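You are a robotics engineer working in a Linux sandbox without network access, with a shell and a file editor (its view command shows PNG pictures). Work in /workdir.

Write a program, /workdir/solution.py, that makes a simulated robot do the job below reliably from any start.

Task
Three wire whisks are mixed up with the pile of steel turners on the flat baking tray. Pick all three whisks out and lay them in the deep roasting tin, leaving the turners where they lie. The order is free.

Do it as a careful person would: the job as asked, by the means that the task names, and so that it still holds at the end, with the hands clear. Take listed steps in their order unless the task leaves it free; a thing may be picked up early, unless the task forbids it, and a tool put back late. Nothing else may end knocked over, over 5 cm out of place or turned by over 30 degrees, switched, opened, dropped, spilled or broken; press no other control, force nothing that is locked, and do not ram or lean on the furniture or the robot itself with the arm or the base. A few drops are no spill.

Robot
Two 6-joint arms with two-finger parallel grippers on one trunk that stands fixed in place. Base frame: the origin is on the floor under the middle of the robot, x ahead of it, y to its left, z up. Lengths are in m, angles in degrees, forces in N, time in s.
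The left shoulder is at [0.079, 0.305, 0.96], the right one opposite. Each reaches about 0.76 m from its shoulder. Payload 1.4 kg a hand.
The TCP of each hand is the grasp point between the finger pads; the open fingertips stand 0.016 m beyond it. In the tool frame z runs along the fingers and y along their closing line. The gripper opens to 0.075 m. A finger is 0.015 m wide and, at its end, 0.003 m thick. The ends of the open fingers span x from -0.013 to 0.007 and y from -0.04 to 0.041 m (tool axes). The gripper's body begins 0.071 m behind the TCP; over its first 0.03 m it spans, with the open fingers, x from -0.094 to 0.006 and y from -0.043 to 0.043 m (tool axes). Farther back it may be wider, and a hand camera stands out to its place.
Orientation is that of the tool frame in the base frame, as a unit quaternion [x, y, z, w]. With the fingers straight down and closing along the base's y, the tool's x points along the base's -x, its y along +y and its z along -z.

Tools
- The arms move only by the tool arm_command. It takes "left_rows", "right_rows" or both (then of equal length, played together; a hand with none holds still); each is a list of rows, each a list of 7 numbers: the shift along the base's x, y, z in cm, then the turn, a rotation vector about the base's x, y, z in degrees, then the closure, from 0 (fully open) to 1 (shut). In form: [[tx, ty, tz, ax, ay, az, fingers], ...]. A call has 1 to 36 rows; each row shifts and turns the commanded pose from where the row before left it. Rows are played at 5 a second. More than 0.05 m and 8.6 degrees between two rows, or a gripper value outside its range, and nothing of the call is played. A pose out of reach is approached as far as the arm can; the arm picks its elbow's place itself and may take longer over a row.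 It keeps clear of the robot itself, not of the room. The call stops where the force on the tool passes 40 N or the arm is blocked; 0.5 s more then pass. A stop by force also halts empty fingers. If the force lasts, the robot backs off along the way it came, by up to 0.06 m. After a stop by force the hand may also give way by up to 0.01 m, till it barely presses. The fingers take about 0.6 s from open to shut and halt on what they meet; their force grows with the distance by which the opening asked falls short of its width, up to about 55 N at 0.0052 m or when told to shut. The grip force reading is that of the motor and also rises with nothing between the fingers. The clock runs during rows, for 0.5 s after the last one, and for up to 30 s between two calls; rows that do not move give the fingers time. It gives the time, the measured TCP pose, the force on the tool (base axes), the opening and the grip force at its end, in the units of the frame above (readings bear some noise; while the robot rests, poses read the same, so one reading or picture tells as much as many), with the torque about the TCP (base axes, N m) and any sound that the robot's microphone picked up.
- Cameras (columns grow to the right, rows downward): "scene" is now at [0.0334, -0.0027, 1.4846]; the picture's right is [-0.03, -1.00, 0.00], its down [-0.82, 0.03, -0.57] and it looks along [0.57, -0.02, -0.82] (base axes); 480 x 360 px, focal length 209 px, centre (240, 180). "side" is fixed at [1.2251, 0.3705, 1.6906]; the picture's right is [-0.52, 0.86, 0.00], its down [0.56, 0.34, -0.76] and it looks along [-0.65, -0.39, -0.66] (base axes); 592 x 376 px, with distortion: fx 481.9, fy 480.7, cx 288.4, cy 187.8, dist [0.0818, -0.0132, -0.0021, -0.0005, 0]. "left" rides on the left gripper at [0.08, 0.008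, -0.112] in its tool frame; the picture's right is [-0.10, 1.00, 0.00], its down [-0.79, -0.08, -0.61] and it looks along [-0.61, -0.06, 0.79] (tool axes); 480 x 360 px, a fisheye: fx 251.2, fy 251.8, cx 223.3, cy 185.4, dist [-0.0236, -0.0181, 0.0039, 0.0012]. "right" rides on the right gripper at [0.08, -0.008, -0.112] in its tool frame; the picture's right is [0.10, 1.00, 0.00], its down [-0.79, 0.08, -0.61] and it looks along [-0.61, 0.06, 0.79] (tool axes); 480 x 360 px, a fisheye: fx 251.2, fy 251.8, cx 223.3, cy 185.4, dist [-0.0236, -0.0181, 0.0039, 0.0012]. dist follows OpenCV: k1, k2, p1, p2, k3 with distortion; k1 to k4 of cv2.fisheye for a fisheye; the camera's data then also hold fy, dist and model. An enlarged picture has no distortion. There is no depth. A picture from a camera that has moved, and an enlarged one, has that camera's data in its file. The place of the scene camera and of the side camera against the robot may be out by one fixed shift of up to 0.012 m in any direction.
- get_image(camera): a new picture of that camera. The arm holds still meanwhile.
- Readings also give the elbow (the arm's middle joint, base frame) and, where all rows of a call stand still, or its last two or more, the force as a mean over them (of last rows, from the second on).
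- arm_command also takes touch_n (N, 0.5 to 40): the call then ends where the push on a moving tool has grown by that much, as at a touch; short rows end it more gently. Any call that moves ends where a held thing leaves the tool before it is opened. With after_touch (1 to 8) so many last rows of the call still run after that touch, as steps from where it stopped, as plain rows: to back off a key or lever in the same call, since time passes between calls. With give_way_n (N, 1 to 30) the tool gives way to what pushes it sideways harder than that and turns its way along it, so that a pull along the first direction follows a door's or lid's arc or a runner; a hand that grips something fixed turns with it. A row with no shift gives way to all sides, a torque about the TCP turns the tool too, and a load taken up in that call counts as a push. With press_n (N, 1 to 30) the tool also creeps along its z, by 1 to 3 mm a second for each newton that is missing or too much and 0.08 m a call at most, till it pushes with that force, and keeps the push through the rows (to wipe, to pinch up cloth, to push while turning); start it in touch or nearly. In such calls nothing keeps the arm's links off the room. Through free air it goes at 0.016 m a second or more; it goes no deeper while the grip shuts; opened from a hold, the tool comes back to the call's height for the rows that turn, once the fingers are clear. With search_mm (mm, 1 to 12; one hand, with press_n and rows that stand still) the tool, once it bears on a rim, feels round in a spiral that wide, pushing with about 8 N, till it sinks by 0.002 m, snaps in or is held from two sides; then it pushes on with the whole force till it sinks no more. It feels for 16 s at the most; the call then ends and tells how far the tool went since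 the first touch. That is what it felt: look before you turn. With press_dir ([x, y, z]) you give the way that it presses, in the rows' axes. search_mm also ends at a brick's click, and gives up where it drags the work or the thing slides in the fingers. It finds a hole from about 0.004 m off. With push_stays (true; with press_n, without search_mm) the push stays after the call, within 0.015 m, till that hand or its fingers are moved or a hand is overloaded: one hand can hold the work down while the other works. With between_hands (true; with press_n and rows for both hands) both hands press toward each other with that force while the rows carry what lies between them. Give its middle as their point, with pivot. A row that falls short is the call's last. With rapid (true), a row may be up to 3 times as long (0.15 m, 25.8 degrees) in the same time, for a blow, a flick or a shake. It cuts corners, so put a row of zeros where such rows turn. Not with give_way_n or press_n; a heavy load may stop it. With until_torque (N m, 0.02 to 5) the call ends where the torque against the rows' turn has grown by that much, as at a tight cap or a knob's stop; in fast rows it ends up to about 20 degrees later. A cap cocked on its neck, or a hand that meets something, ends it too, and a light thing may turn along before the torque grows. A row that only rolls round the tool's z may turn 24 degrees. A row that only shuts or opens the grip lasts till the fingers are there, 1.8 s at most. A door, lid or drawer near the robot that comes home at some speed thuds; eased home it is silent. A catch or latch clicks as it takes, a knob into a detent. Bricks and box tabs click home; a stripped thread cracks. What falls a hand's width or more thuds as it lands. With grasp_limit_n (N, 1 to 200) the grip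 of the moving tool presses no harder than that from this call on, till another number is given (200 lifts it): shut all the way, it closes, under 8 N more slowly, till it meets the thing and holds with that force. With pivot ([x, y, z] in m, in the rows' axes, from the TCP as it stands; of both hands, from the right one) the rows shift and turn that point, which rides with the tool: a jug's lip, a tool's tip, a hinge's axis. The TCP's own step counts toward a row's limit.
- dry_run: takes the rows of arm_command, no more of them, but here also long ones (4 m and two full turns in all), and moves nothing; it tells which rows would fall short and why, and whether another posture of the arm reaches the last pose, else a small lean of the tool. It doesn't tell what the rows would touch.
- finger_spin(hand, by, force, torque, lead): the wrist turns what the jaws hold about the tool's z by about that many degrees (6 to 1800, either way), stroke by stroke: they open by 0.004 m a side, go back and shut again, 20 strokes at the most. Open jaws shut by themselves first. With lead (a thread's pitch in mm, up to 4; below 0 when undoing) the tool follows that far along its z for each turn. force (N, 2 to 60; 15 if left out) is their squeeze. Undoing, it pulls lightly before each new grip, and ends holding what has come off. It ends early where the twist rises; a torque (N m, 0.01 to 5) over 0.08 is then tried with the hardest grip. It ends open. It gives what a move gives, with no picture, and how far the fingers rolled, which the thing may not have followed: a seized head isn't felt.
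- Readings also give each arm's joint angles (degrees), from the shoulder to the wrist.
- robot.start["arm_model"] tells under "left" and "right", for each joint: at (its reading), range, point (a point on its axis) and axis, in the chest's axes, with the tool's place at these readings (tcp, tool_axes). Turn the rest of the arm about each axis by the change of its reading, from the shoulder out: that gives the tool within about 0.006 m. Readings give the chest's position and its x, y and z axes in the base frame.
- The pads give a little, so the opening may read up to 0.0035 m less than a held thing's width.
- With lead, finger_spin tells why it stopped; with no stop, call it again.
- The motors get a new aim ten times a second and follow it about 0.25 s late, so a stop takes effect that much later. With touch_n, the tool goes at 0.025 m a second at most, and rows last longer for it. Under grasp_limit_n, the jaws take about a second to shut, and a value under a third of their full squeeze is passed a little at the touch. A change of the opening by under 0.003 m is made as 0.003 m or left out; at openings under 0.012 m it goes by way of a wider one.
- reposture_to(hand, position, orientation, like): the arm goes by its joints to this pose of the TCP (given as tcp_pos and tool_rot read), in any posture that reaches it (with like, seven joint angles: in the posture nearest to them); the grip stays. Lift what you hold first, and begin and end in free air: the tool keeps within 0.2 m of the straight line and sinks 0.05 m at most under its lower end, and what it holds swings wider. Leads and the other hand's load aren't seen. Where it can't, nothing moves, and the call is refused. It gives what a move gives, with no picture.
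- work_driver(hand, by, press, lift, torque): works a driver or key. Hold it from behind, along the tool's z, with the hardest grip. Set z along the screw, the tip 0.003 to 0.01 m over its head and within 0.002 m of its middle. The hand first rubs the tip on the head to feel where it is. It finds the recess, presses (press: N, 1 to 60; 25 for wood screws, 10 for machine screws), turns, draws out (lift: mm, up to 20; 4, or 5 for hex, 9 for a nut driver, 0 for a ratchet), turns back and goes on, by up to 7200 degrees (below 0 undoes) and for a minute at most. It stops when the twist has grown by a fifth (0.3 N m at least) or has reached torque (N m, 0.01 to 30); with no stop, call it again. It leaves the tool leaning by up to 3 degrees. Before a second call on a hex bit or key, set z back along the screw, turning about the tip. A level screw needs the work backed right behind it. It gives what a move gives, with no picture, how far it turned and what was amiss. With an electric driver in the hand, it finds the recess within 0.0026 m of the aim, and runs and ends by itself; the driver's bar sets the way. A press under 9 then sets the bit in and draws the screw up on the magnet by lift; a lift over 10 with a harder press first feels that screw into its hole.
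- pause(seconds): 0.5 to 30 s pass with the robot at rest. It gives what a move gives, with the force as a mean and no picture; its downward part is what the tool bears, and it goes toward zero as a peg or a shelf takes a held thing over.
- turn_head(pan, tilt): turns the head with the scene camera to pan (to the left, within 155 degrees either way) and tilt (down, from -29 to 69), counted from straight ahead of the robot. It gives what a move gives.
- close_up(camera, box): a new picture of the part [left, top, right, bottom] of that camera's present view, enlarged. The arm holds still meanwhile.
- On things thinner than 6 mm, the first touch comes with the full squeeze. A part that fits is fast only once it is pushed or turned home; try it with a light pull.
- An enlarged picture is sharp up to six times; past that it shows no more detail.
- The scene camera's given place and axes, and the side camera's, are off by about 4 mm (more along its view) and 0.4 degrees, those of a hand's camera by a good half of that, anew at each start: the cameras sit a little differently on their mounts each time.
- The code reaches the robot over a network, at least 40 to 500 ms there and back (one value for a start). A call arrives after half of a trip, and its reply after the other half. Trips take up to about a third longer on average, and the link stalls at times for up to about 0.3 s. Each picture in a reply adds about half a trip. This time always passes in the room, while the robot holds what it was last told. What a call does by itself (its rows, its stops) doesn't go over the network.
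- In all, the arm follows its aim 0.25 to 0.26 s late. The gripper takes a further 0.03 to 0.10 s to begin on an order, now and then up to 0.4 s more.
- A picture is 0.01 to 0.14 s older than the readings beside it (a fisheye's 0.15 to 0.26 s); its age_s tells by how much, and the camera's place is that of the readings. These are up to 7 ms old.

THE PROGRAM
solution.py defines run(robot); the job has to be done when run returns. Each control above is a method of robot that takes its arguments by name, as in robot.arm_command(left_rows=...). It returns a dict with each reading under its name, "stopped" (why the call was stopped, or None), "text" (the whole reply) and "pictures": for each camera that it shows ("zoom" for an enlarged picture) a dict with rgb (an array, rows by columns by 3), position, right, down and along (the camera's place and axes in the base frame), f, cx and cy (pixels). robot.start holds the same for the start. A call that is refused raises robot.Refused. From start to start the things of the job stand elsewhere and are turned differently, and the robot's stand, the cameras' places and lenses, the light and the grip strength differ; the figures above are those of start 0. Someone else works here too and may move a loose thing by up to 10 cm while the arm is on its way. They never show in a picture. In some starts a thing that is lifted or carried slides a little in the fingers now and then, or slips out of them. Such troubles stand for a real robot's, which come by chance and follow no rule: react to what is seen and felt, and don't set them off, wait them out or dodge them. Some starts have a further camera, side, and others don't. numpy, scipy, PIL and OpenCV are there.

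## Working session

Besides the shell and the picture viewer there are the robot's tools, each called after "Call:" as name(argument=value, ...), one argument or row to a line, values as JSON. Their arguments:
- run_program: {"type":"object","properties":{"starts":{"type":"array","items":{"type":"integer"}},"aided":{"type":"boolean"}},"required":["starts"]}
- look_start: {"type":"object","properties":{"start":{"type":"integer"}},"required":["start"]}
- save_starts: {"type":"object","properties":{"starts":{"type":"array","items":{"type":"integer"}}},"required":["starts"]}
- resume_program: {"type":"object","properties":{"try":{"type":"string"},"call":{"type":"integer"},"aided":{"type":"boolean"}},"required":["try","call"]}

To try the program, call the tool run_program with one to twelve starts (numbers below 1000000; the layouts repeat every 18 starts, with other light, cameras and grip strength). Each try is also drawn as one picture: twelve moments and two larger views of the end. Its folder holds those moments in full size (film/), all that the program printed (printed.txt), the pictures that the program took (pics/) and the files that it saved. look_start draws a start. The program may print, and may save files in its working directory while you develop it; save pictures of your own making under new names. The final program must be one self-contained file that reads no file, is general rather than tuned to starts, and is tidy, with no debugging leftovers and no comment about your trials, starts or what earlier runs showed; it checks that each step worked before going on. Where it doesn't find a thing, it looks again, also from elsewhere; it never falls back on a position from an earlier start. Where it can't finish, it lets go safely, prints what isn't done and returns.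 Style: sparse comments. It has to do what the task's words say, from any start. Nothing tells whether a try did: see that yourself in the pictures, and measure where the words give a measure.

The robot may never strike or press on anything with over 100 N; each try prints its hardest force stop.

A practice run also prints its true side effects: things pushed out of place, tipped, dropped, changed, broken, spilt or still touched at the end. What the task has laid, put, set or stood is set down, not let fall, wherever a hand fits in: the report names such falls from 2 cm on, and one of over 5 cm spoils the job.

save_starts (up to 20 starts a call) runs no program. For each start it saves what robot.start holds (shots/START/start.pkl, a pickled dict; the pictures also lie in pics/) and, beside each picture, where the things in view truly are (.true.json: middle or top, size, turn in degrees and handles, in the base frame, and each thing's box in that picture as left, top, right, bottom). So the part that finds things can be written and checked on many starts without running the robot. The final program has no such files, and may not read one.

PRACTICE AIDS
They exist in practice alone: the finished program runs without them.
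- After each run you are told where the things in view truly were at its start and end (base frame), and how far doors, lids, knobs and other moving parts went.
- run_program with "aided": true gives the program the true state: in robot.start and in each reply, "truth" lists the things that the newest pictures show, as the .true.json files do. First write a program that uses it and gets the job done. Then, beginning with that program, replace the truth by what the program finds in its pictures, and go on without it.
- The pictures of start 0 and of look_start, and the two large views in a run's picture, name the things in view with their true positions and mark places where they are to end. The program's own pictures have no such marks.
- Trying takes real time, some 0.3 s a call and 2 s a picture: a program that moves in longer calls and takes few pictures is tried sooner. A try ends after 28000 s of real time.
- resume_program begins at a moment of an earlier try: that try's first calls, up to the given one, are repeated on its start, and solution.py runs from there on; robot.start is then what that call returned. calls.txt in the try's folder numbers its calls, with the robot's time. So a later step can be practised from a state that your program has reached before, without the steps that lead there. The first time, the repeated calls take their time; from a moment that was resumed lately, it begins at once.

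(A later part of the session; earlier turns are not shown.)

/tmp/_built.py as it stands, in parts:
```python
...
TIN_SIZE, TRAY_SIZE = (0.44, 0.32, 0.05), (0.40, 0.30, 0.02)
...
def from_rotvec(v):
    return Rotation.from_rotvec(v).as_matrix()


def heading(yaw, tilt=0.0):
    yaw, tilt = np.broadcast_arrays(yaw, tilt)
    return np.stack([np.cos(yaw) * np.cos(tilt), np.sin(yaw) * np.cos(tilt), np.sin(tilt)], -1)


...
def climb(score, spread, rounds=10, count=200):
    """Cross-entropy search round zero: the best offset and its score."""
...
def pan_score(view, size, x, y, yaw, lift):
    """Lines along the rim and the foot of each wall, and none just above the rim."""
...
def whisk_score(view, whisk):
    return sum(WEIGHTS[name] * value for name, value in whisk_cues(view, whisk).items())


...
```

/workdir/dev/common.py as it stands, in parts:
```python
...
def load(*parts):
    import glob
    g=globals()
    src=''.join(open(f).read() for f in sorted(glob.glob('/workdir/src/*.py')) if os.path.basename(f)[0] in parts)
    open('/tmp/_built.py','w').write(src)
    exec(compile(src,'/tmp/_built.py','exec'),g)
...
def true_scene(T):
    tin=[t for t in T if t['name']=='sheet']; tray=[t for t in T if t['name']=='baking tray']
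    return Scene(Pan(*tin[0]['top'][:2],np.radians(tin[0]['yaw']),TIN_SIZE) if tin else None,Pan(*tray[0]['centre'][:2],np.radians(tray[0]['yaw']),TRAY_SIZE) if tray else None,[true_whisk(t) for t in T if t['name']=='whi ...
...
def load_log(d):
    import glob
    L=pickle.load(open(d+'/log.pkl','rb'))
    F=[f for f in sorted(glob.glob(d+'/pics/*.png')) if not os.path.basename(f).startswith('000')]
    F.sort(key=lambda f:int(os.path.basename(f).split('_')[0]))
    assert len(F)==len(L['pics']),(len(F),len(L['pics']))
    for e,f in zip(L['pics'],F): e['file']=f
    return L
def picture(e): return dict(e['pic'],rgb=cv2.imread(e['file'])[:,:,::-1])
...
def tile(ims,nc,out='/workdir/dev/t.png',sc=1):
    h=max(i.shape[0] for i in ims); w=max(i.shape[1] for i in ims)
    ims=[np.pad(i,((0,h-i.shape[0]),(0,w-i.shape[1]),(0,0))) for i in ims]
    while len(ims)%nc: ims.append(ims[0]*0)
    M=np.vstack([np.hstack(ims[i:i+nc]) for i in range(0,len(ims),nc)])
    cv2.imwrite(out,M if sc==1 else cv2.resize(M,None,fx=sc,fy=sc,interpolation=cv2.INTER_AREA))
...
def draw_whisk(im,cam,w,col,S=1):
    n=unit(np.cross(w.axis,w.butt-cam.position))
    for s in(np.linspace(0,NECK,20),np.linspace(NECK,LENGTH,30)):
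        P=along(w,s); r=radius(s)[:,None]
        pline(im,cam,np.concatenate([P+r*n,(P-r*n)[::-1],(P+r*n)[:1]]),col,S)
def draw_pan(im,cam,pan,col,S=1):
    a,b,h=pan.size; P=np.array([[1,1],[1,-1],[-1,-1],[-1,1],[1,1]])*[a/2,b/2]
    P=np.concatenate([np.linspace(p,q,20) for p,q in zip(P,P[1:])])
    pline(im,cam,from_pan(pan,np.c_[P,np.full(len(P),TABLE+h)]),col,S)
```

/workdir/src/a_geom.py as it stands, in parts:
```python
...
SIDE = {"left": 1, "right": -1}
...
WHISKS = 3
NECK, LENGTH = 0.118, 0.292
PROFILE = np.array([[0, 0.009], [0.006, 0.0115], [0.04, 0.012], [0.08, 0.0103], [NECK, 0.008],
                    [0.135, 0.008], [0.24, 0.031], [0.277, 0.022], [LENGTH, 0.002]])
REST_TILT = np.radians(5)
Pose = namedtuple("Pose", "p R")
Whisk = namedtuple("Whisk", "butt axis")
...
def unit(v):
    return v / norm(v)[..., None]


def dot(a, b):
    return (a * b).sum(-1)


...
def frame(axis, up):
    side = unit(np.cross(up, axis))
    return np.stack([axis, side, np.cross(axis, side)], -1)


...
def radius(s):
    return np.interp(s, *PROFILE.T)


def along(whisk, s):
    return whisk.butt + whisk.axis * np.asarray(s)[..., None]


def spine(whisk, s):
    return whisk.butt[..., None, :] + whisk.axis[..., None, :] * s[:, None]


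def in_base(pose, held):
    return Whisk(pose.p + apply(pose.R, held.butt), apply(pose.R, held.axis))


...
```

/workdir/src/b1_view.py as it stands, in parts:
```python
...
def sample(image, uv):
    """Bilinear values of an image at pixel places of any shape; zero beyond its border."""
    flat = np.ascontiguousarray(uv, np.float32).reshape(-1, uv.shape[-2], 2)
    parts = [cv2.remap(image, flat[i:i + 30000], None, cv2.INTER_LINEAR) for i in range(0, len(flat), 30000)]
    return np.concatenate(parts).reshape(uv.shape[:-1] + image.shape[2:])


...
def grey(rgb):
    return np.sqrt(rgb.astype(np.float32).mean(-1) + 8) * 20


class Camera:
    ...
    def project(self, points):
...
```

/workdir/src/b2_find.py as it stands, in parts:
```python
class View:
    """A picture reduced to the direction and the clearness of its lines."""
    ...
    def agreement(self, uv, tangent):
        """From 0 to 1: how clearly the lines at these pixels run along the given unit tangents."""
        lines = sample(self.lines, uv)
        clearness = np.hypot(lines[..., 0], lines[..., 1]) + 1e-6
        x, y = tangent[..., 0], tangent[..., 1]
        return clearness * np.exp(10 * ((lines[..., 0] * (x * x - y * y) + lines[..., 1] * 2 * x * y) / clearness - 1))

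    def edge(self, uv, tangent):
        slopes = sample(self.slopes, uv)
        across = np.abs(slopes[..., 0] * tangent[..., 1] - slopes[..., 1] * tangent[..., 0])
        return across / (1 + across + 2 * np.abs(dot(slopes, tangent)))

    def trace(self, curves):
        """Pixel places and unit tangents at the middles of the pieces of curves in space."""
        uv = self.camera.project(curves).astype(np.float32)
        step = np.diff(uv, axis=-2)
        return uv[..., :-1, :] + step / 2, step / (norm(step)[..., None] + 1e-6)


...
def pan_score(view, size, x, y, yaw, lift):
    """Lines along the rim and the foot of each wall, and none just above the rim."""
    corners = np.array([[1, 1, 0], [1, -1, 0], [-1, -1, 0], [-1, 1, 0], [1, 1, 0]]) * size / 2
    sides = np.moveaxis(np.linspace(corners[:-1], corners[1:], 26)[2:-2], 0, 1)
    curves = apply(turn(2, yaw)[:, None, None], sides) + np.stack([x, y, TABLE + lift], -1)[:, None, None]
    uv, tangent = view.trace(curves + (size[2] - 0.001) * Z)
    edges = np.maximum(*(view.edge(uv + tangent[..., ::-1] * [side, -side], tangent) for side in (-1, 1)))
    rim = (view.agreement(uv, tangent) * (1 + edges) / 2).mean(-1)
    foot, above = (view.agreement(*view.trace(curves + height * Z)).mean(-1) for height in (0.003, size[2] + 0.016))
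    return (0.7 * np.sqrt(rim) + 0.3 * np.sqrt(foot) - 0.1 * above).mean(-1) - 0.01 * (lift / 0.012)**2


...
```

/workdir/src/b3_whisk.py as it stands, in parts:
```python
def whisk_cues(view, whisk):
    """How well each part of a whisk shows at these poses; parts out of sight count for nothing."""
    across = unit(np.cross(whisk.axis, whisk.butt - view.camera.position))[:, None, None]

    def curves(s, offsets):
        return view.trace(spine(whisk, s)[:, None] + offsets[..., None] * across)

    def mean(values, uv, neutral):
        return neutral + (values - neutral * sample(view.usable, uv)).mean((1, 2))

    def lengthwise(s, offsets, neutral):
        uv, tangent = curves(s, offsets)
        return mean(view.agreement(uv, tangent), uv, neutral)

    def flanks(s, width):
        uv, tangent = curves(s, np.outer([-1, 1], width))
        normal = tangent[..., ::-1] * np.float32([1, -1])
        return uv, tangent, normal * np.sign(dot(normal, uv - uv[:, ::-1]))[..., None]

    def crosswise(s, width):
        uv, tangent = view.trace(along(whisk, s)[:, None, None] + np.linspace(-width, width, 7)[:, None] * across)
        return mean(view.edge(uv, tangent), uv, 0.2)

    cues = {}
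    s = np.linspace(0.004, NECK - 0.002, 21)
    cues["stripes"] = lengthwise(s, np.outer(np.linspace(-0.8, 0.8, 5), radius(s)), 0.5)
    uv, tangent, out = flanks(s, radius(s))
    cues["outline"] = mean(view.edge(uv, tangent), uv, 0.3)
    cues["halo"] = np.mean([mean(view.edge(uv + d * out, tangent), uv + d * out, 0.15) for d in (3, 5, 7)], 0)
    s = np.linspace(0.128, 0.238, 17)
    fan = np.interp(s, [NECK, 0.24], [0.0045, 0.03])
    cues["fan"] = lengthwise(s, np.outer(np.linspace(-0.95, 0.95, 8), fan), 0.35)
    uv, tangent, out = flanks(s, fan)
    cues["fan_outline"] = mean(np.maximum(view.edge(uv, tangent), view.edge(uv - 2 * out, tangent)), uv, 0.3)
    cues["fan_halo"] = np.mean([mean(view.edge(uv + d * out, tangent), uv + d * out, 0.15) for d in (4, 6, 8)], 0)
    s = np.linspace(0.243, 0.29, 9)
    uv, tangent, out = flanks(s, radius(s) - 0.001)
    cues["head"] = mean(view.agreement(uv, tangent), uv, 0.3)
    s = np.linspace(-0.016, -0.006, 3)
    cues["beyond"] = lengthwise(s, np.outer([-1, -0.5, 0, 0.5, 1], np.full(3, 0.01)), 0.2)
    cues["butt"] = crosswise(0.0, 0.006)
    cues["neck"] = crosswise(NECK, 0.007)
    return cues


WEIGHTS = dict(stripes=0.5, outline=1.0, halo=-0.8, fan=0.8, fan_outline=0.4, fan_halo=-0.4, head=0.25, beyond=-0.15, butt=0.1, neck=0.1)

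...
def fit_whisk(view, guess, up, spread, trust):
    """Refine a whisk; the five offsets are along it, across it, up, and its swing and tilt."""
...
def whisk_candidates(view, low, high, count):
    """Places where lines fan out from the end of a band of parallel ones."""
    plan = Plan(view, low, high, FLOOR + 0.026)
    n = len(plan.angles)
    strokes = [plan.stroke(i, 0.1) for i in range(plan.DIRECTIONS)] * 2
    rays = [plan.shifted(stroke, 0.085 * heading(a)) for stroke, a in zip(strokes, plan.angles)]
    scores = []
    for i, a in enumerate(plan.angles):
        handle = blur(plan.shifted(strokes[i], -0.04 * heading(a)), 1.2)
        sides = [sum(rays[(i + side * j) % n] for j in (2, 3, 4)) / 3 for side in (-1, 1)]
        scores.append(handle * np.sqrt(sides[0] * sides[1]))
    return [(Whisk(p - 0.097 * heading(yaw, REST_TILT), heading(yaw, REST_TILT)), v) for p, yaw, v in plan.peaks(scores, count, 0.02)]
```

View /workdir/dev/t.png

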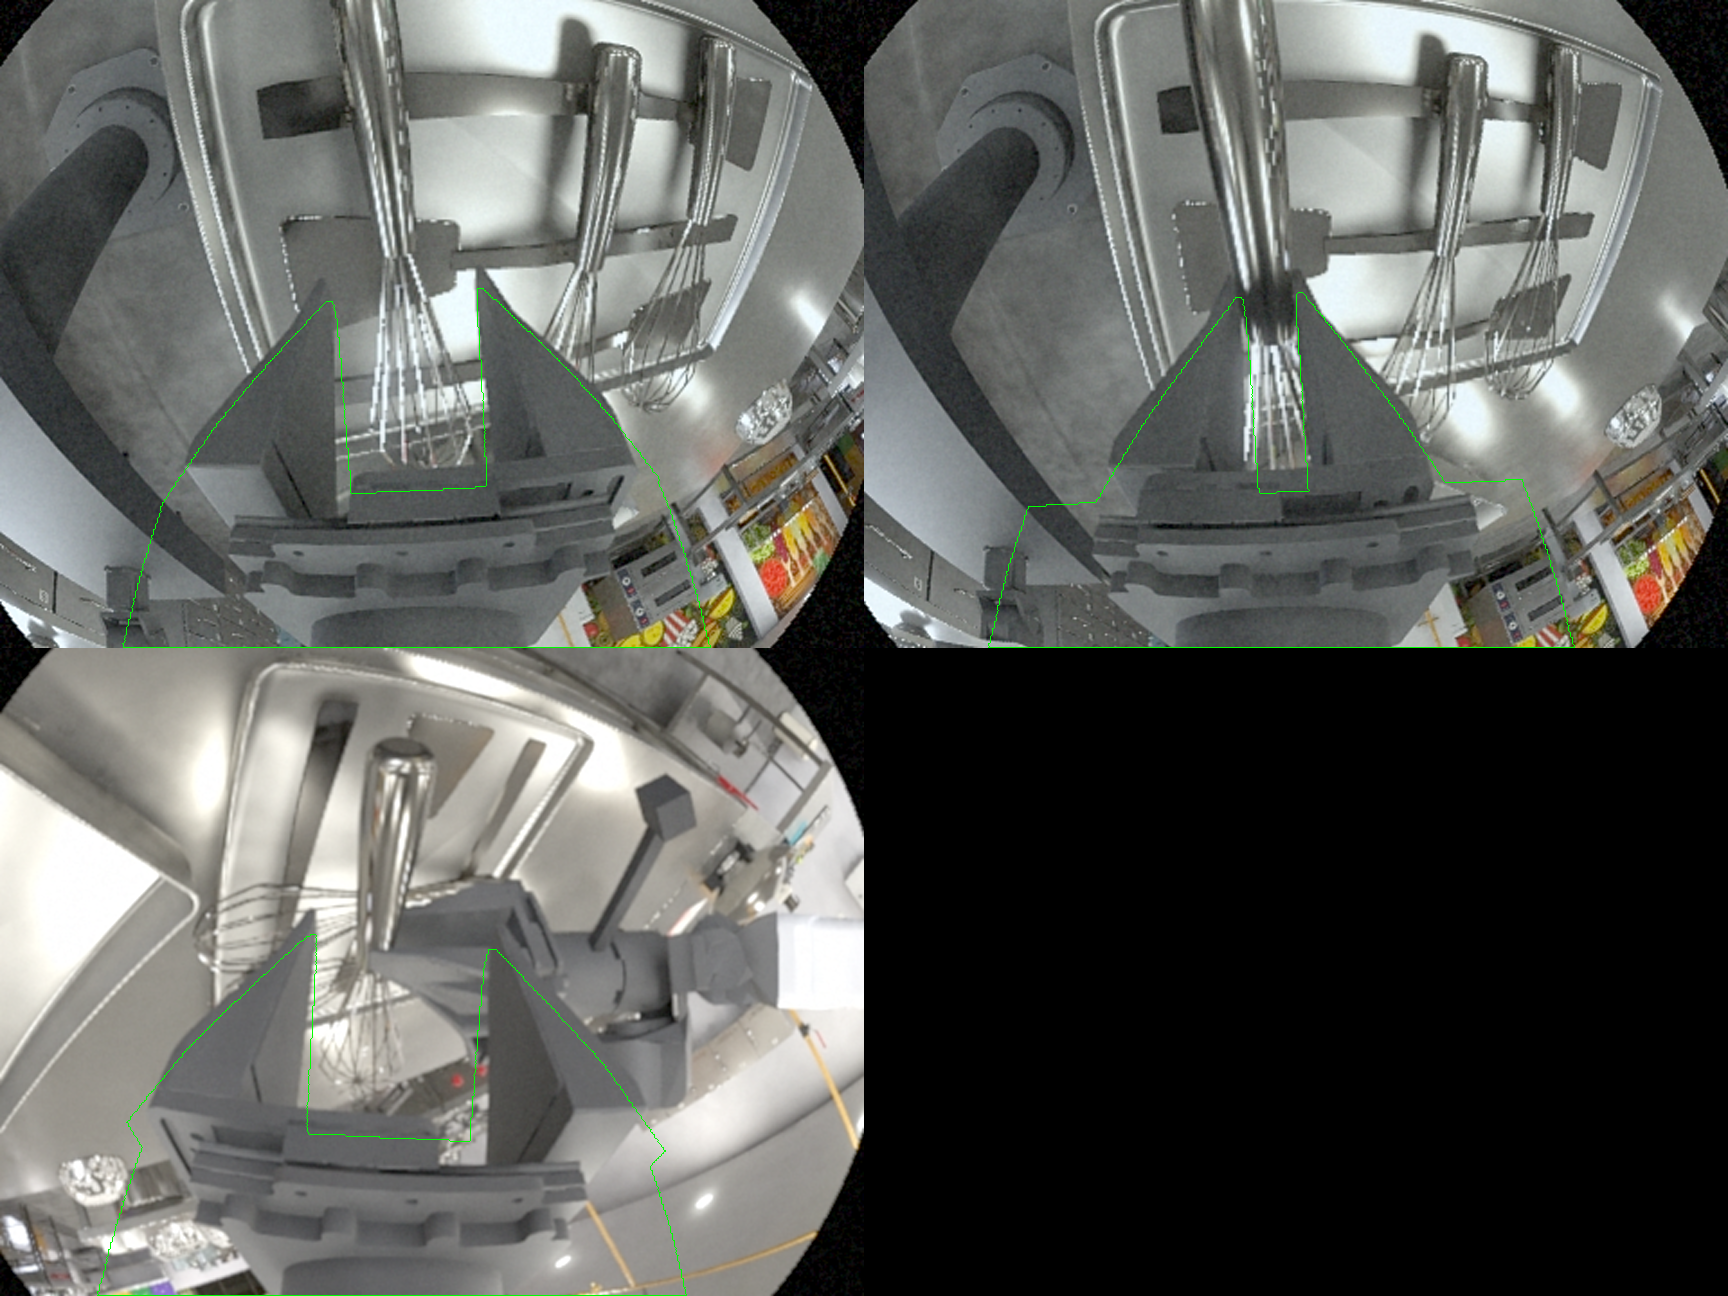

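```bash
cd /workdir && python3 - <<'E'
s=open('src/a_geom.py').read()
s=s.replace('''NECK, LENGTH = 0.118, 0.292
PROFILE = np.array([[0, 0.009], [0.006, 0.0115], [0.04, 0.012], [0.08, 0.0103], [NECK, 0.008],
                    [0.135, 0.008], [0.24, 0.031], [0.277, 0.022], [LENGTH, 0.002]])''','''NECK, BELLY, LENGTH = 0.122, 0.244, 0.298
PROFILE = np.array([[0, 0.009], [0.004, 0.0115], [0.04, 0.012], [0.08, 0.0106], [NECK, 0.0082],
                    [0.135, 0.008], [BELLY, 0.031], [0.28, 0.022], [0.293, 0.011], [LENGTH, 0.002]])''')
open('src/a_geom.py','w').write(s)
s=open('src/b1_view.py').read()
s=s.rstrip()+'''


def own_hand(camera, pose, opening, shape):
    """Where a hand hides the view of its own camera."""
    parts = [[(x, y, z) for x in (-0.094, 0.01) for y in (-0.05, 0.05) for z in (-0.064, -0.13)]]
    for side in (-1, 1):
        parts.append([(x, side * (opening / 2 + y), z) for z, back, thick in ((0.017, -0.013, 0.003), (-0.071, -0.094, 0.028))
                      for x in (back, 0.007) for y in (0, thick)])
    mask = np.zeros(shape, np.uint8)
    for corners in map(np.array, parts):
        points = np.linspace(corners[:, None], corners[None], 8).reshape(-1, 3)
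        cv2.fillConvexPoly(mask, cv2.convexHull(np.rint(camera.project(pose.p + points @ pose.R.T)).astype(np.int32)), 1)
    return mask > 0


'''
open('src/b1_view.py','w').write(s)
s=open('src/b3_whisk.py').read()
a=s.index('def whisk_cues'); b=s.index('WEIGHTS =')
s=s[:a]+'''def whisk_cues(view, whisk):
    """How well each part of a whisk shows at these poses; parts out of sight count as middling."""
    across = unit(np.cross(whisk.axis, whisk.butt - view.camera.position))[:, None, None]
    toward = np.cross(whisk.axis[:, None, None], across)

    def surface(s, radii, angles):
        return spine(whisk, s)[:, None] + radii[:, None] * (np.sin(angles)[:, None, None] * across
                                                            + np.cos(angles)[:, None, None] * toward)

    def seen(measure, uv, tangent, middling):
        return middling + (measure(uv, tangent) - middling * sample(view.usable, uv)).mean((1, 2))

    def flanks(s, radii):
        uv, tangent = view.trace(surface(s, radii, np.radians([-90, 90])))
        normal = tangent[..., ::-1] * np.float32([1, -1])
        return uv, tangent, normal * np.sign(dot(normal, uv - uv[:, ::-1]))[..., None]

    def arc(s):
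        s = np.array([s])
        return view.trace(np.swapaxes(surface(s, radius(s), np.radians(np.linspace(-60, 60, 8))), 1, 2))

    cues = {}
    s = np.linspace(0.004, NECK - 0.002, 21)
    cues["stripes"] = seen(view.agreement, *view.trace(surface(s, radius(s), np.radians([-55, -25, 0, 25, 55]))), 0.6)
    uv, tangent, out = flanks(s, radius(s))
    cues["outline"] = seen(view.edge, uv, tangent, 0.4)
    cues["halo"] = np.mean([seen(view.edge, uv + d * out, tangent, 0.15) for d in (3, 5, 7)], 0)
    s = np.linspace(NECK + 0.01, BELLY - 0.002, 17)
    fan = np.interp(s, [NECK, BELLY], [0.0045, 0.03])
    lines = spine(whisk, s)[:, None] + np.outer(np.linspace(-0.95, 0.95, 8), fan)[..., None] * across
    cues["fan"] = seen(view.agreement, *view.trace(lines), 0.5)
    uv, tangent, out = flanks(s, fan)
    cues["fan_outline"] = seen(view.wire, uv - out, tangent, 0.45)
    cues["fan_halo"] = np.mean([seen(view.edge, uv + d * out, tangent, 0.15) for d in (4, 6, 8)], 0)
    s = np.linspace(BELLY + 0.003, LENGTH - 0.002, 10)
    cues["head"] = seen(view.agreement, *flanks(s, radius(s) - 0.001)[:2], 0.4)
    s = np.linspace(-0.014, -0.004, 3)
    cues["beyond"] = seen(view.agreement, *view.trace(surface(s, np.full(3, 0.01), np.radians([-70, -30, 0, 30, 70]))), 0.1)
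    cues["butt"] = seen(view.wire, *arc(0.0), 0.3)
    cues["neck"] = seen(view.wire, *arc(NECK), 0.2)
    return cues


'''+s[b:]
s=s.replace('0.097 * heading','0.1 * heading')
open('src/b3_whisk.py','w').write(s)
s=open('src/b2_find.py').read()
s=s.replace('''    def trace(self''','''    def wire(self, uv, tangent):
        """An edge a pixel to either side, as a thin line has."""
        return np.maximum(*(self.edge(uv + tangent[..., ::-1] * np.float32([side, -side]), tangent) for side in (-1, 1)))

    def trace(self''')
s=s.replace('''    edges = np.maximum(*(view.edge(uv + tangent[..., ::-1] * [side, -side], tangent) for side in (-1, 1)))
    rim = (view.agreement(uv, tangent) * (1 + edges) / 2).mean(-1)''','''    rim = (view.agreement(uv, tangent) * (1 + view.wire(uv, tangent)) / 2).mean(-1)''')
open('src/b2_find.py','w').write(s)
E
cat >> dev/common.py <<'E'

def state_pose(st,h): return Pose(np.array(st[h+'_tcp_pos']),Rotation.from_quat(st[h+'_tool_rot']).as_matrix())
def hand_view(e):
    p=picture(e); cam=Camera(p); h=e['cam']; pose=state_pose(e['state'],h)
    v,u=np.indices((360,480))
    ok=~own_hand(cam,pose,e['state'][h+'_grip_width'],(360,480))&(np.hypot(u-cam.centre[0],v-cam.centre[1])<cam.focal[0]*.98)
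    return View(cam,grey(p['rgb']),ok),pose
def cue_str(v,f): return ' '.join('%2d'%(x[0]*100) for x in whisk_cues(v,Whisk(f.butt[None],f.axis[None])).values())
E
cat > dev/t5.py <<'E'
exec(open('/workdir/dev/common.py').read()); load('a','b','c')
L=load_log('runs/005_start1')
ims=[]; rng=np.random.default_rng(1)
for i,e in enumerate(L['pics']):
    if e['cam'] not in SIDE or i>20: continue
    v,pose=hand_view(e); g=in_base(pose,Whisk(*e['guess'])); im=cv2.imread(e['file'])
    print(i,e['tag'],'grain %.2f'%v.grain)
    A=frame(g.axis,-pose.R[:,2])
    for k in range(3):
        d=rng.normal(size=3)*[.008,.008,.004]*(k>0); g2=Whisk(g.butt+A@d,unit(g.axis+A@(rng.normal(size=3)*[0,.04,.03])*(k>0)))
        t0=time.time()
        f,sc=fit_whisk(v,g2,-pose.R[:,2],[.012,.012,.006,.06,.05],[.05,.05,.012,.3,.1])
        print('   %.2f'%sc,((along(f,.1)-along(g,.1))@A*1000).round(1),np.degrees(f.axis@A)[1:].round(1),cue_str(v,f),'%.1fs'%(time.time()-t0))
        draw_whisk(im,v.camera,f,(0,255,0))
    ims.append(im)
tile(ims,4)
E
python3 dev/t5.py
```

```text
3 hover grain 1.77
   1.50 [-18.9  -3.2 -11.1] [ 1.1 -0.4] 73 42  8 62 53  6 28 10 30  9 0.3s
   1.49 [-19.2  -3.2 -10.6] [ 1.  -0.5] 73 42  8 62 53  6 28 10 30  9 0.1s
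   1.50 [-19.   -3.2 -10.8] [ 1.  -0.4] 73 42  8 62 52  6 28 10 30  9 0.1s
4 around grain 1.62
   1.40 [-14.7  -1.8 -12.2] [ 1.4 -2.9] 63 36 10 63 53 11 40 10 30 19 0.1s
   1.40 [-26.3  -1.8  -8.6] [1.3 0.5] 65 39 11 61 50 11 40 10 30 18 0.1s
   1.40 [-20.1  -1.6  -7.8] [ 1.6 -0.4] 64 37 10 62 51 12 40 10 30 18 0.1s
5 held grain 1.77
   1.43 [ -9.   -0.5 -16.4] [ 0.8 -1.7] 63 46  9 58 48 15 40 10 30 30 0.1s
   1.44 [ -3.6  -0.7 -19.7] [ 0.6 -4.2] 65 45  9 58 48 15 40 10 30 42 0.1s
   1.43 [ -9.3  -0.6 -15.8] [ 0.6 -1.9] 64 45  9 58 48 15 40 10 30 29 0.1s
6 offered grain 1.19
   1.38 [ -8.9  -1.3 -11.6] [0.2 1.4] 66 50 14 51 45 15 40 10 30 24 0.1s
   1.38 [ -8.6  -1.4 -12.2] [0.1 0.8] 66 50 14 51 45 15 40 10 30 27 0.1s
   1.38 [ -5.8  -1.6 -14.8] [-0.1 -2.2] 66 49 16 52 44 15 40 10 30 28 0.1s
7 facing grain 0.43
   1.32 [-18.   -6.1  -3.2] [-1.3  2.2] 64 56 14 41 41 12 16  3 52 31 0.1s
   1.34 [-12.5  -7.2 -10.1] [-1.6  2.9] 64 61 18 41 46 14 13  1 52 19 0.1s
   1.33 [-12.8  -6.1  -3.6] [-1.1  1.3] 64 55 14 41 42 13 13  0 43 38 0.1s
11 hover grain 1.42
   1.25 [ -5.4  -7.9 -33.2] [ -0.5 -10.2] 73 42 11 57 47 12  8 10 30 23 0.1s
   1.26 [-10.9  -6.9 -28.2] [ 0.6 -4.7] 72 44 12 51 45 11  7 10 30 24 0.1s
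   1.26 [-10.9  -7.3 -18.6] [-0.5 -8.2] 73 36  8 54 47 11  3 10 30 22 0.1s
12 around grain 1.20
   1.27 [-13.9  -0.3  -7.8] [1.1 2.1] 66 39  8 43 47 13 40 10 30 22 0.1s
   1.25 [-25.4  -0.1  -3.7] [1.6 4. ] 63 40 10 42 48 12 40 10 30 14 0.1s
   1.35 [  9.2  -1.4 -38.2] [-0.6 -3.1] 71 53 17 48 49 12 38 10 16 14 0.1s
13 held grain 1.49
   1.32 [-37.8   0.8  -9.4] [ 1.  -1.3] 67 46 15 48 45 15 40 10 30 23 0.1s
   1.32 [-30.1   0.7 -14.3] [ 0.6 -3.6] 66 47 14 48 45 15 40 10 30 25 0.1s
   1.32 [ -5.4  -0.5 -13.1] [-0.4  2. ] 67 45 11 44 45 15 40 10 30 29 0.1s
14 offered grain 1.01
   1.44 [-12.5  -0.1  -7.6] [0.1 1.1] 66 54 12 50 45 15 40 10 30 25 0.1s
   1.43 [-12.5  -0.1  -6.4] [0.2 2.2] 66 53 12 50 45 15 40 10 30 22 0.1s
   1.44 [ -3.   -0.7 -12.7] [-0.3 -2.6] 67 53 12 50 47 15 40 10 30 23 0.1s
15 facing grain 0.41
   1.39 [-14.4  -6.6   0.2] [-3.   1.6] 62 57 16 50 42 16 14  1 52 37 0.1s
   1.39 [-13.2  -6.5  -1.2] [-3.1  2. ] 62 57 16 50 43 16 15  2 53 34 0.1s
   1.39 [-13.7  -6.6  -0.8] [-3.   1.7] 62 57 16 50 43 16 14  1 52 34 0.1s
19 hover grain 1.01
   1.20 [  1.5 -11.9 -27.7] [1.9 0.9] 76 45 15 39 44 12 15 10 47 33 0.1s
   1.21 [  2.5 -12.  -28.1] [ 1.5 -0.1] 78 45 16 40 47 12 10 10 45 36 0.1s
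   1.23 [  0.8 -12.  -30.9] [ 1.6 -3.9] 77 47 16 44 49 14  6 10 50 16 0.1s
20 around grain 1.04
   1.24 [ -8.5  -5.8 -12.3] [3.8 5.2] 68 42 12 44 37 14 40 10 30 33 0.1s
   1.25 [ -5.  -6. -22.] [4.2 5.2] 70 48 16 42 35 13 40 10 30 23 0.1s
   1.25 [ -2.1  -6.2 -16.7] [3.5 4.3] 70 42 12 43 38 14 40 10 30 40 0.1s
```

View /workdir/dev/t.png

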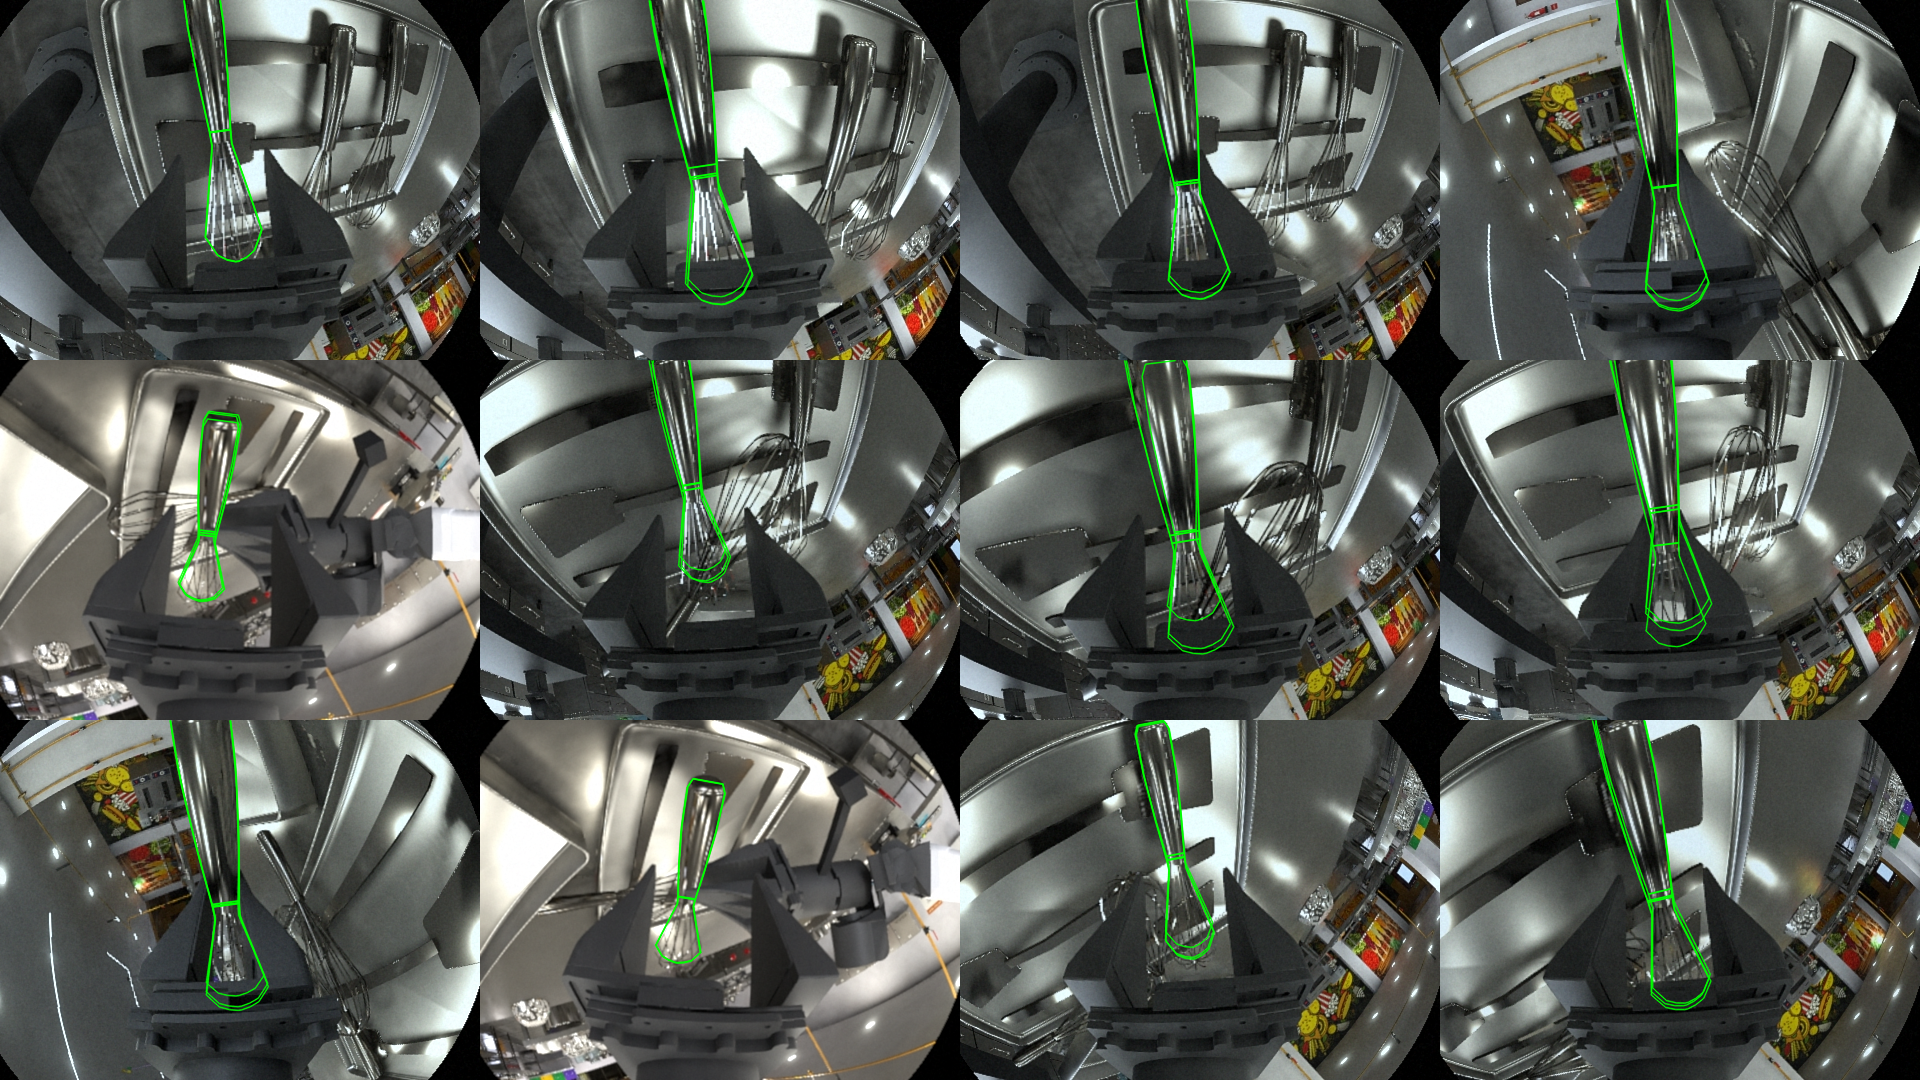

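```bash
cd /workdir && cat > dev/t2.py <<'E'
exec(open('/workdir/dev/common.py').read()); load('a','b','c')
L=load_log('runs/005_start1')
ims=[]
for i in (5,6,14,7,15):
    e=L['pics'][i]
    v,pose=hand_view(e); g=in_base(pose,Whisk(*e['guess']))
    f,sc=fit_whisk(v,g,-pose.R[:,2],[.012,.012,.006,.06,.05],[.05,.05,.012,.3,.1])
    f2,sc2=fit_whisk(v,g,-pose.R[:,2],[.004,.012,.0001,.06,.001],[.05,.05,.0001,.3,.001])
    S=3.5
    im=cv2.resize((255*(cv2.imread(e['file'])/255)**.6).astype(np.uint8),None,fx=S,fy=S,interpolation=cv2.INTER_CUBIC)
    draw_whisk(im,v.camera,f,(0,255,0),S); draw_whisk(im,v.camera,f2,(0,0,255),S)
    print(sc,cue_str(v,f),'|',sc2,cue_str(v,f2))
    ims.append(im[:int(270*S),int(165*S):int(270*S)])
tile(ims,5)
E
python3 dev/t2.py
```

```text
1.4320887546611452 63 46  9 58 48 15 40 10 30 30 | 1.3044351763275994 62 34 10 55 47 15 40 10 30 40
1.3830219170824725 66 50 14 51 45 15 40 10 30 24 | 1.3188678522771313 62 43 11 51 44 15 40 10 30 25
1.4353731329986221 66 54 12 50 45 15 40 10 30 25 | 1.3554452300362902 64 48 13 52 45 15 40 10 30 14
1.3236995419385926 64 56 14 41 41 12 16  3 52 31 | 1.3095437874569047 63 53 12 41 46 14  9  0 47 37
1.3877815646804181 62 57 16 50 42 16 14  1 52 37 | 1.372129138855848 63 58 15 50 41 13  1  0 50 32
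```

View /workdir/dev/t.png

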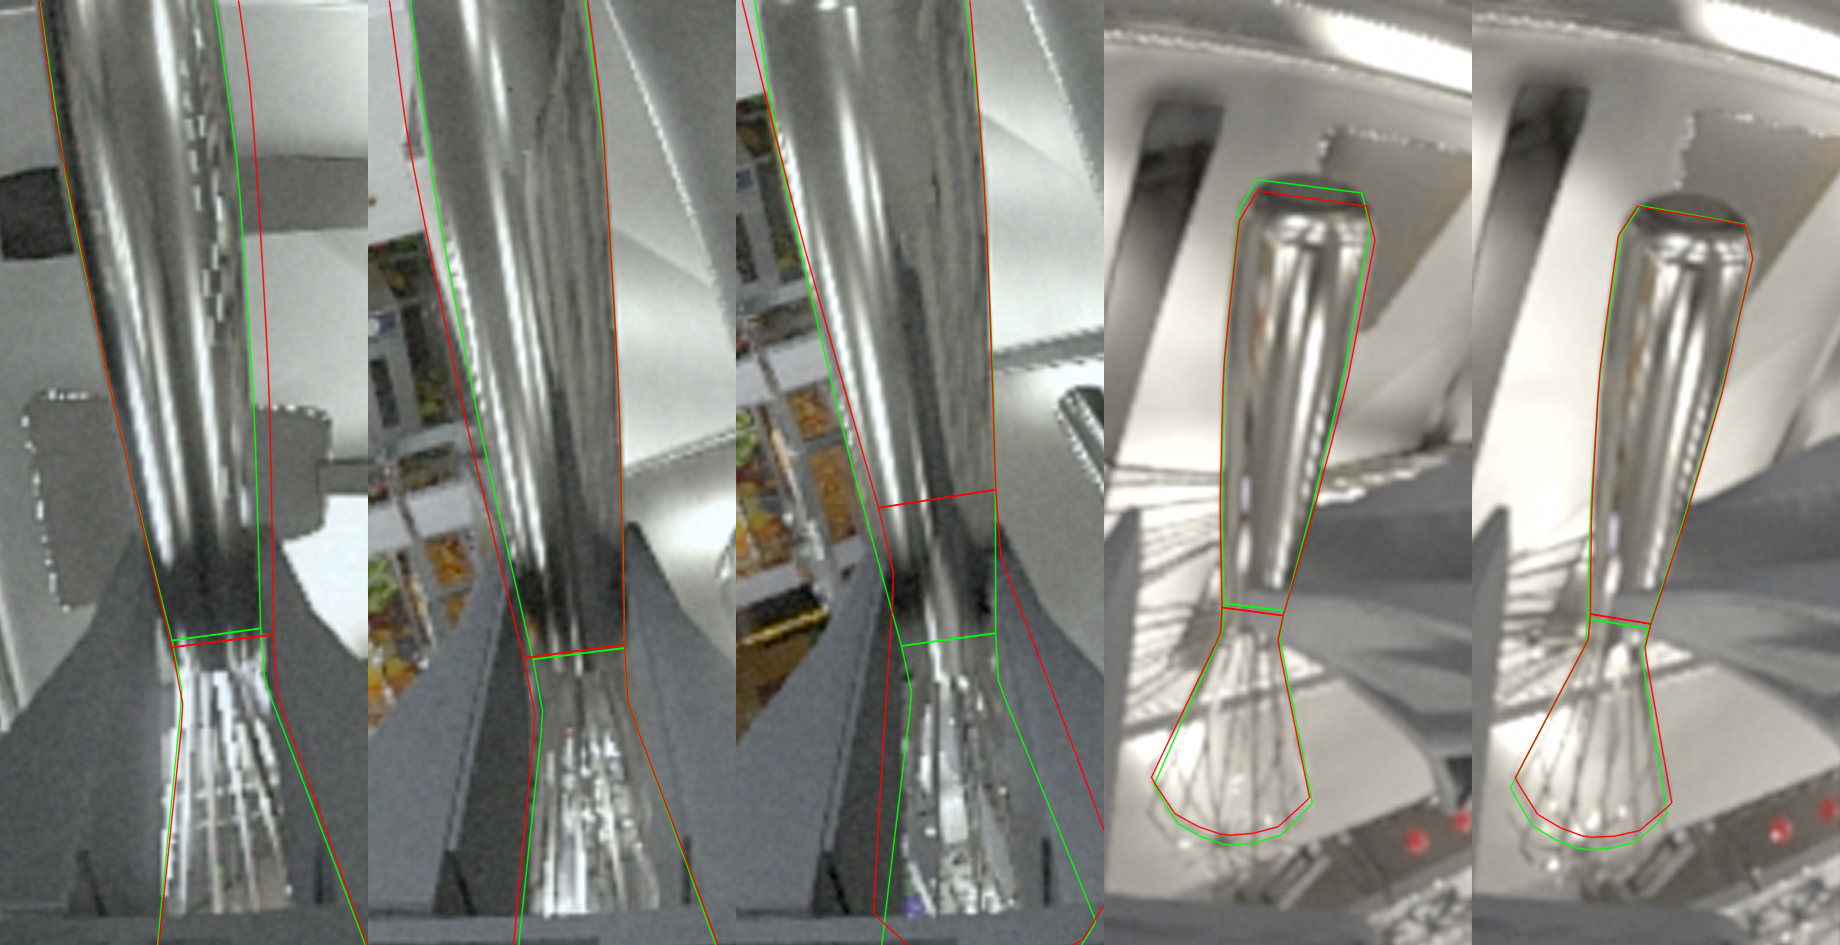

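```bash
cd /workdir && cat > dev/t2.py <<'E'
exec(open('/workdir/dev/common.py').read()); load('a','b','c')
import copy
L=load_log('runs/005_start1')
tray=true_scene(L['start_truth']).tray; print(tray)
ims=[]
for i in (3,4,5):
    e=L['pics'][i]
    v,pose=hand_view(e); g=in_base(pose,Whisk(*e['guess'])); print('guess',e['guess'],pose.p,pose.R[:,2])
    W=[]
    for t in e['truth']:
        if t['name']=='whisk':
            tilt=5 if t['tilt']!=2 else 3
            if t['centre'][2]>.95: tilt=3
            a=heading(np.radians(t['yaw']),np.radians(tilt)); W.append(Whisk(np.array(t['centre'])-a*LENGTH/2,a))
    WW=Whisk(np.array([w.butt for w in W]),np.array([w.axis for w in W]))
    c0=copy.deepcopy(v.camera)
    def setc(d):
        R=from_rotvec(d[3:]); v.camera.position=pose.p+R@(c0.position-pose.p)+d[:3]; v.camera.axes=c0.axes@R.T
    def sc(D):
        o=[]
        for d in D:
            setc(d); o.append(whisk_score(v,WW).sum()+2*pan_score(v,TRAY_SIZE,*np.array([[tray.x],[tray.y],[0],[0]]))[0])
        return np.array(o)
    d,s=climb(sc,[.006]*3+[.04]*3,20,200); setc(d)
    print(i,(d[:3]*1000).round(1),np.degrees(d[3:]).round(1),'tool',(d[:3]@pose.R*1000).round(1),np.degrees(d[3:]@pose.R).round(1),s)
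    S=1.8
    im=cv2.resize((255*(cv2.imread(e['file'])/255)**.6).astype(np.uint8),None,fx=S,fy=S,interpolation=cv2.INTER_CUBIC)
    for w in W: draw_whisk(im,v.camera,w,(0,255,0),S)
    draw_pan(im,v.camera,tray,(0,255,255),S)
    ims.append(im[:int(280*S)])
tile(ims,2)
E
python3 dev/t2.py
```

```text
Traceback (most recent call last):
  File "/workdir/dev/t2.py", line 4, in <module>
    tray=true_scene(L['start_truth']).tray; print(tray)
                    ~^^^^^^^^^^^^^^^
KeyError: 'start_truth'
```

View /workdir/dev/t.png

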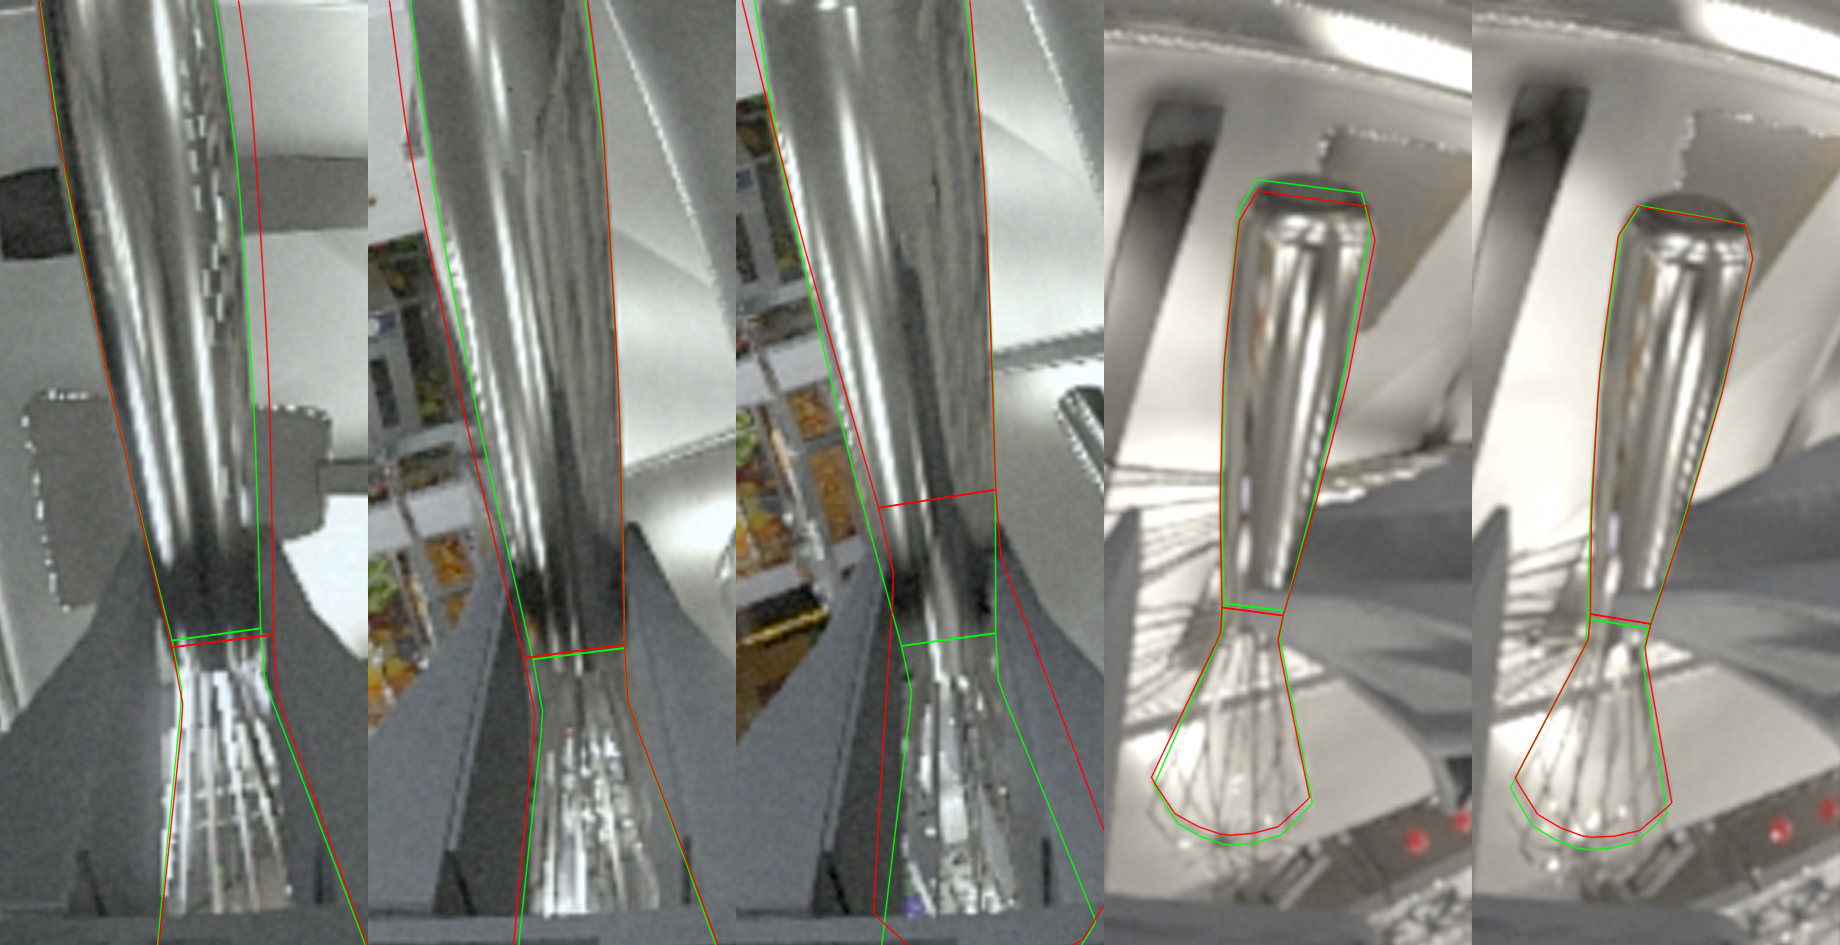

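```bash
cd /workdir && python3 -c "
import json; j=json.load(open('shots/1/pics/000_scene.true.json')); print(list(j)); 
for k,v in j.items():
    if isinstance(v,list): print(k,[t for t in v if isinstance(t,dict) and t['name'] in('whisk','baking tray')][:2])
" && sed -i "s|tray=true_scene(L\['start_truth'\]).tray|j=json.load(open('shots/1/pics/000_scene.true.json')); tray=true_scene([v for v in j.values() if isinstance(v,list)][0]).tray|" dev/t2.py && python3 dev/t2.py
```

```text
['time_s', 'things']
things [{'name': 'whisk', 'centre': [0.641, 0.101, 0.895], 'size': [0.292, 0.064, 0.055], 'yaw': -87.0, 'tilt': 7, 'foot_top_z': [0.862, 0.928], 'box': [110, 119, 199, 155]}, {'name': 'whisk', 'centre': [0.549, 0.093, 0.9], 'size': [0.292, 0.064, 0.055], 'yaw': -90.0, 'tilt': 3, 'foot_top_z': [0.87, 0.931], 'box': [111, 138, 207, 173]}]
Pan(x=0.565, y=0.103, yaw=np.float64(0.0), size=(0.4, 0.3, 0.02))
guess (array([9.92260045e-02, 7.31284586e-05, 5.38172551e-02]), array([-0.99991201, -0.00606569,  0.01179736])) [0.431  0.1514 0.9476] [ 0.18659265 -0.05033985 -0.98114682]
3 [-3.1 -3.3 13.5] [-2.  -2.9 -1.2] tool [ -3.9  -0.9 -13.7] [-2.7 -2.4  1. ] 5.364087820053101
guess (array([0.097, 0.   , 0.   ]), array([-1.,  0.,  0.])) [0.4416 0.1506 0.8935] [ 0.17892943 -0.04153055 -0.98298498]
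4 [-2.7 -0.1 14.5] [-2.3 -2.5 -1. ] tool [ -0.7  -0.2 -14.7] [-2.3 -2.6  0.7] 5.010358214378357
guess (array([0.097, 0.   , 0.   ]), array([-1.,  0.,  0.])) [0.4208 0.1577 0.9804] [ 0.14615942 -0.02443984 -0.98895911]
5 [-3.6 -3.8 15.2] [-1.9 -2.6 -0.9] tool [ -4.1  -1.7 -15.5] [-2.4 -2.2  0.7] 5.448186635971069
```

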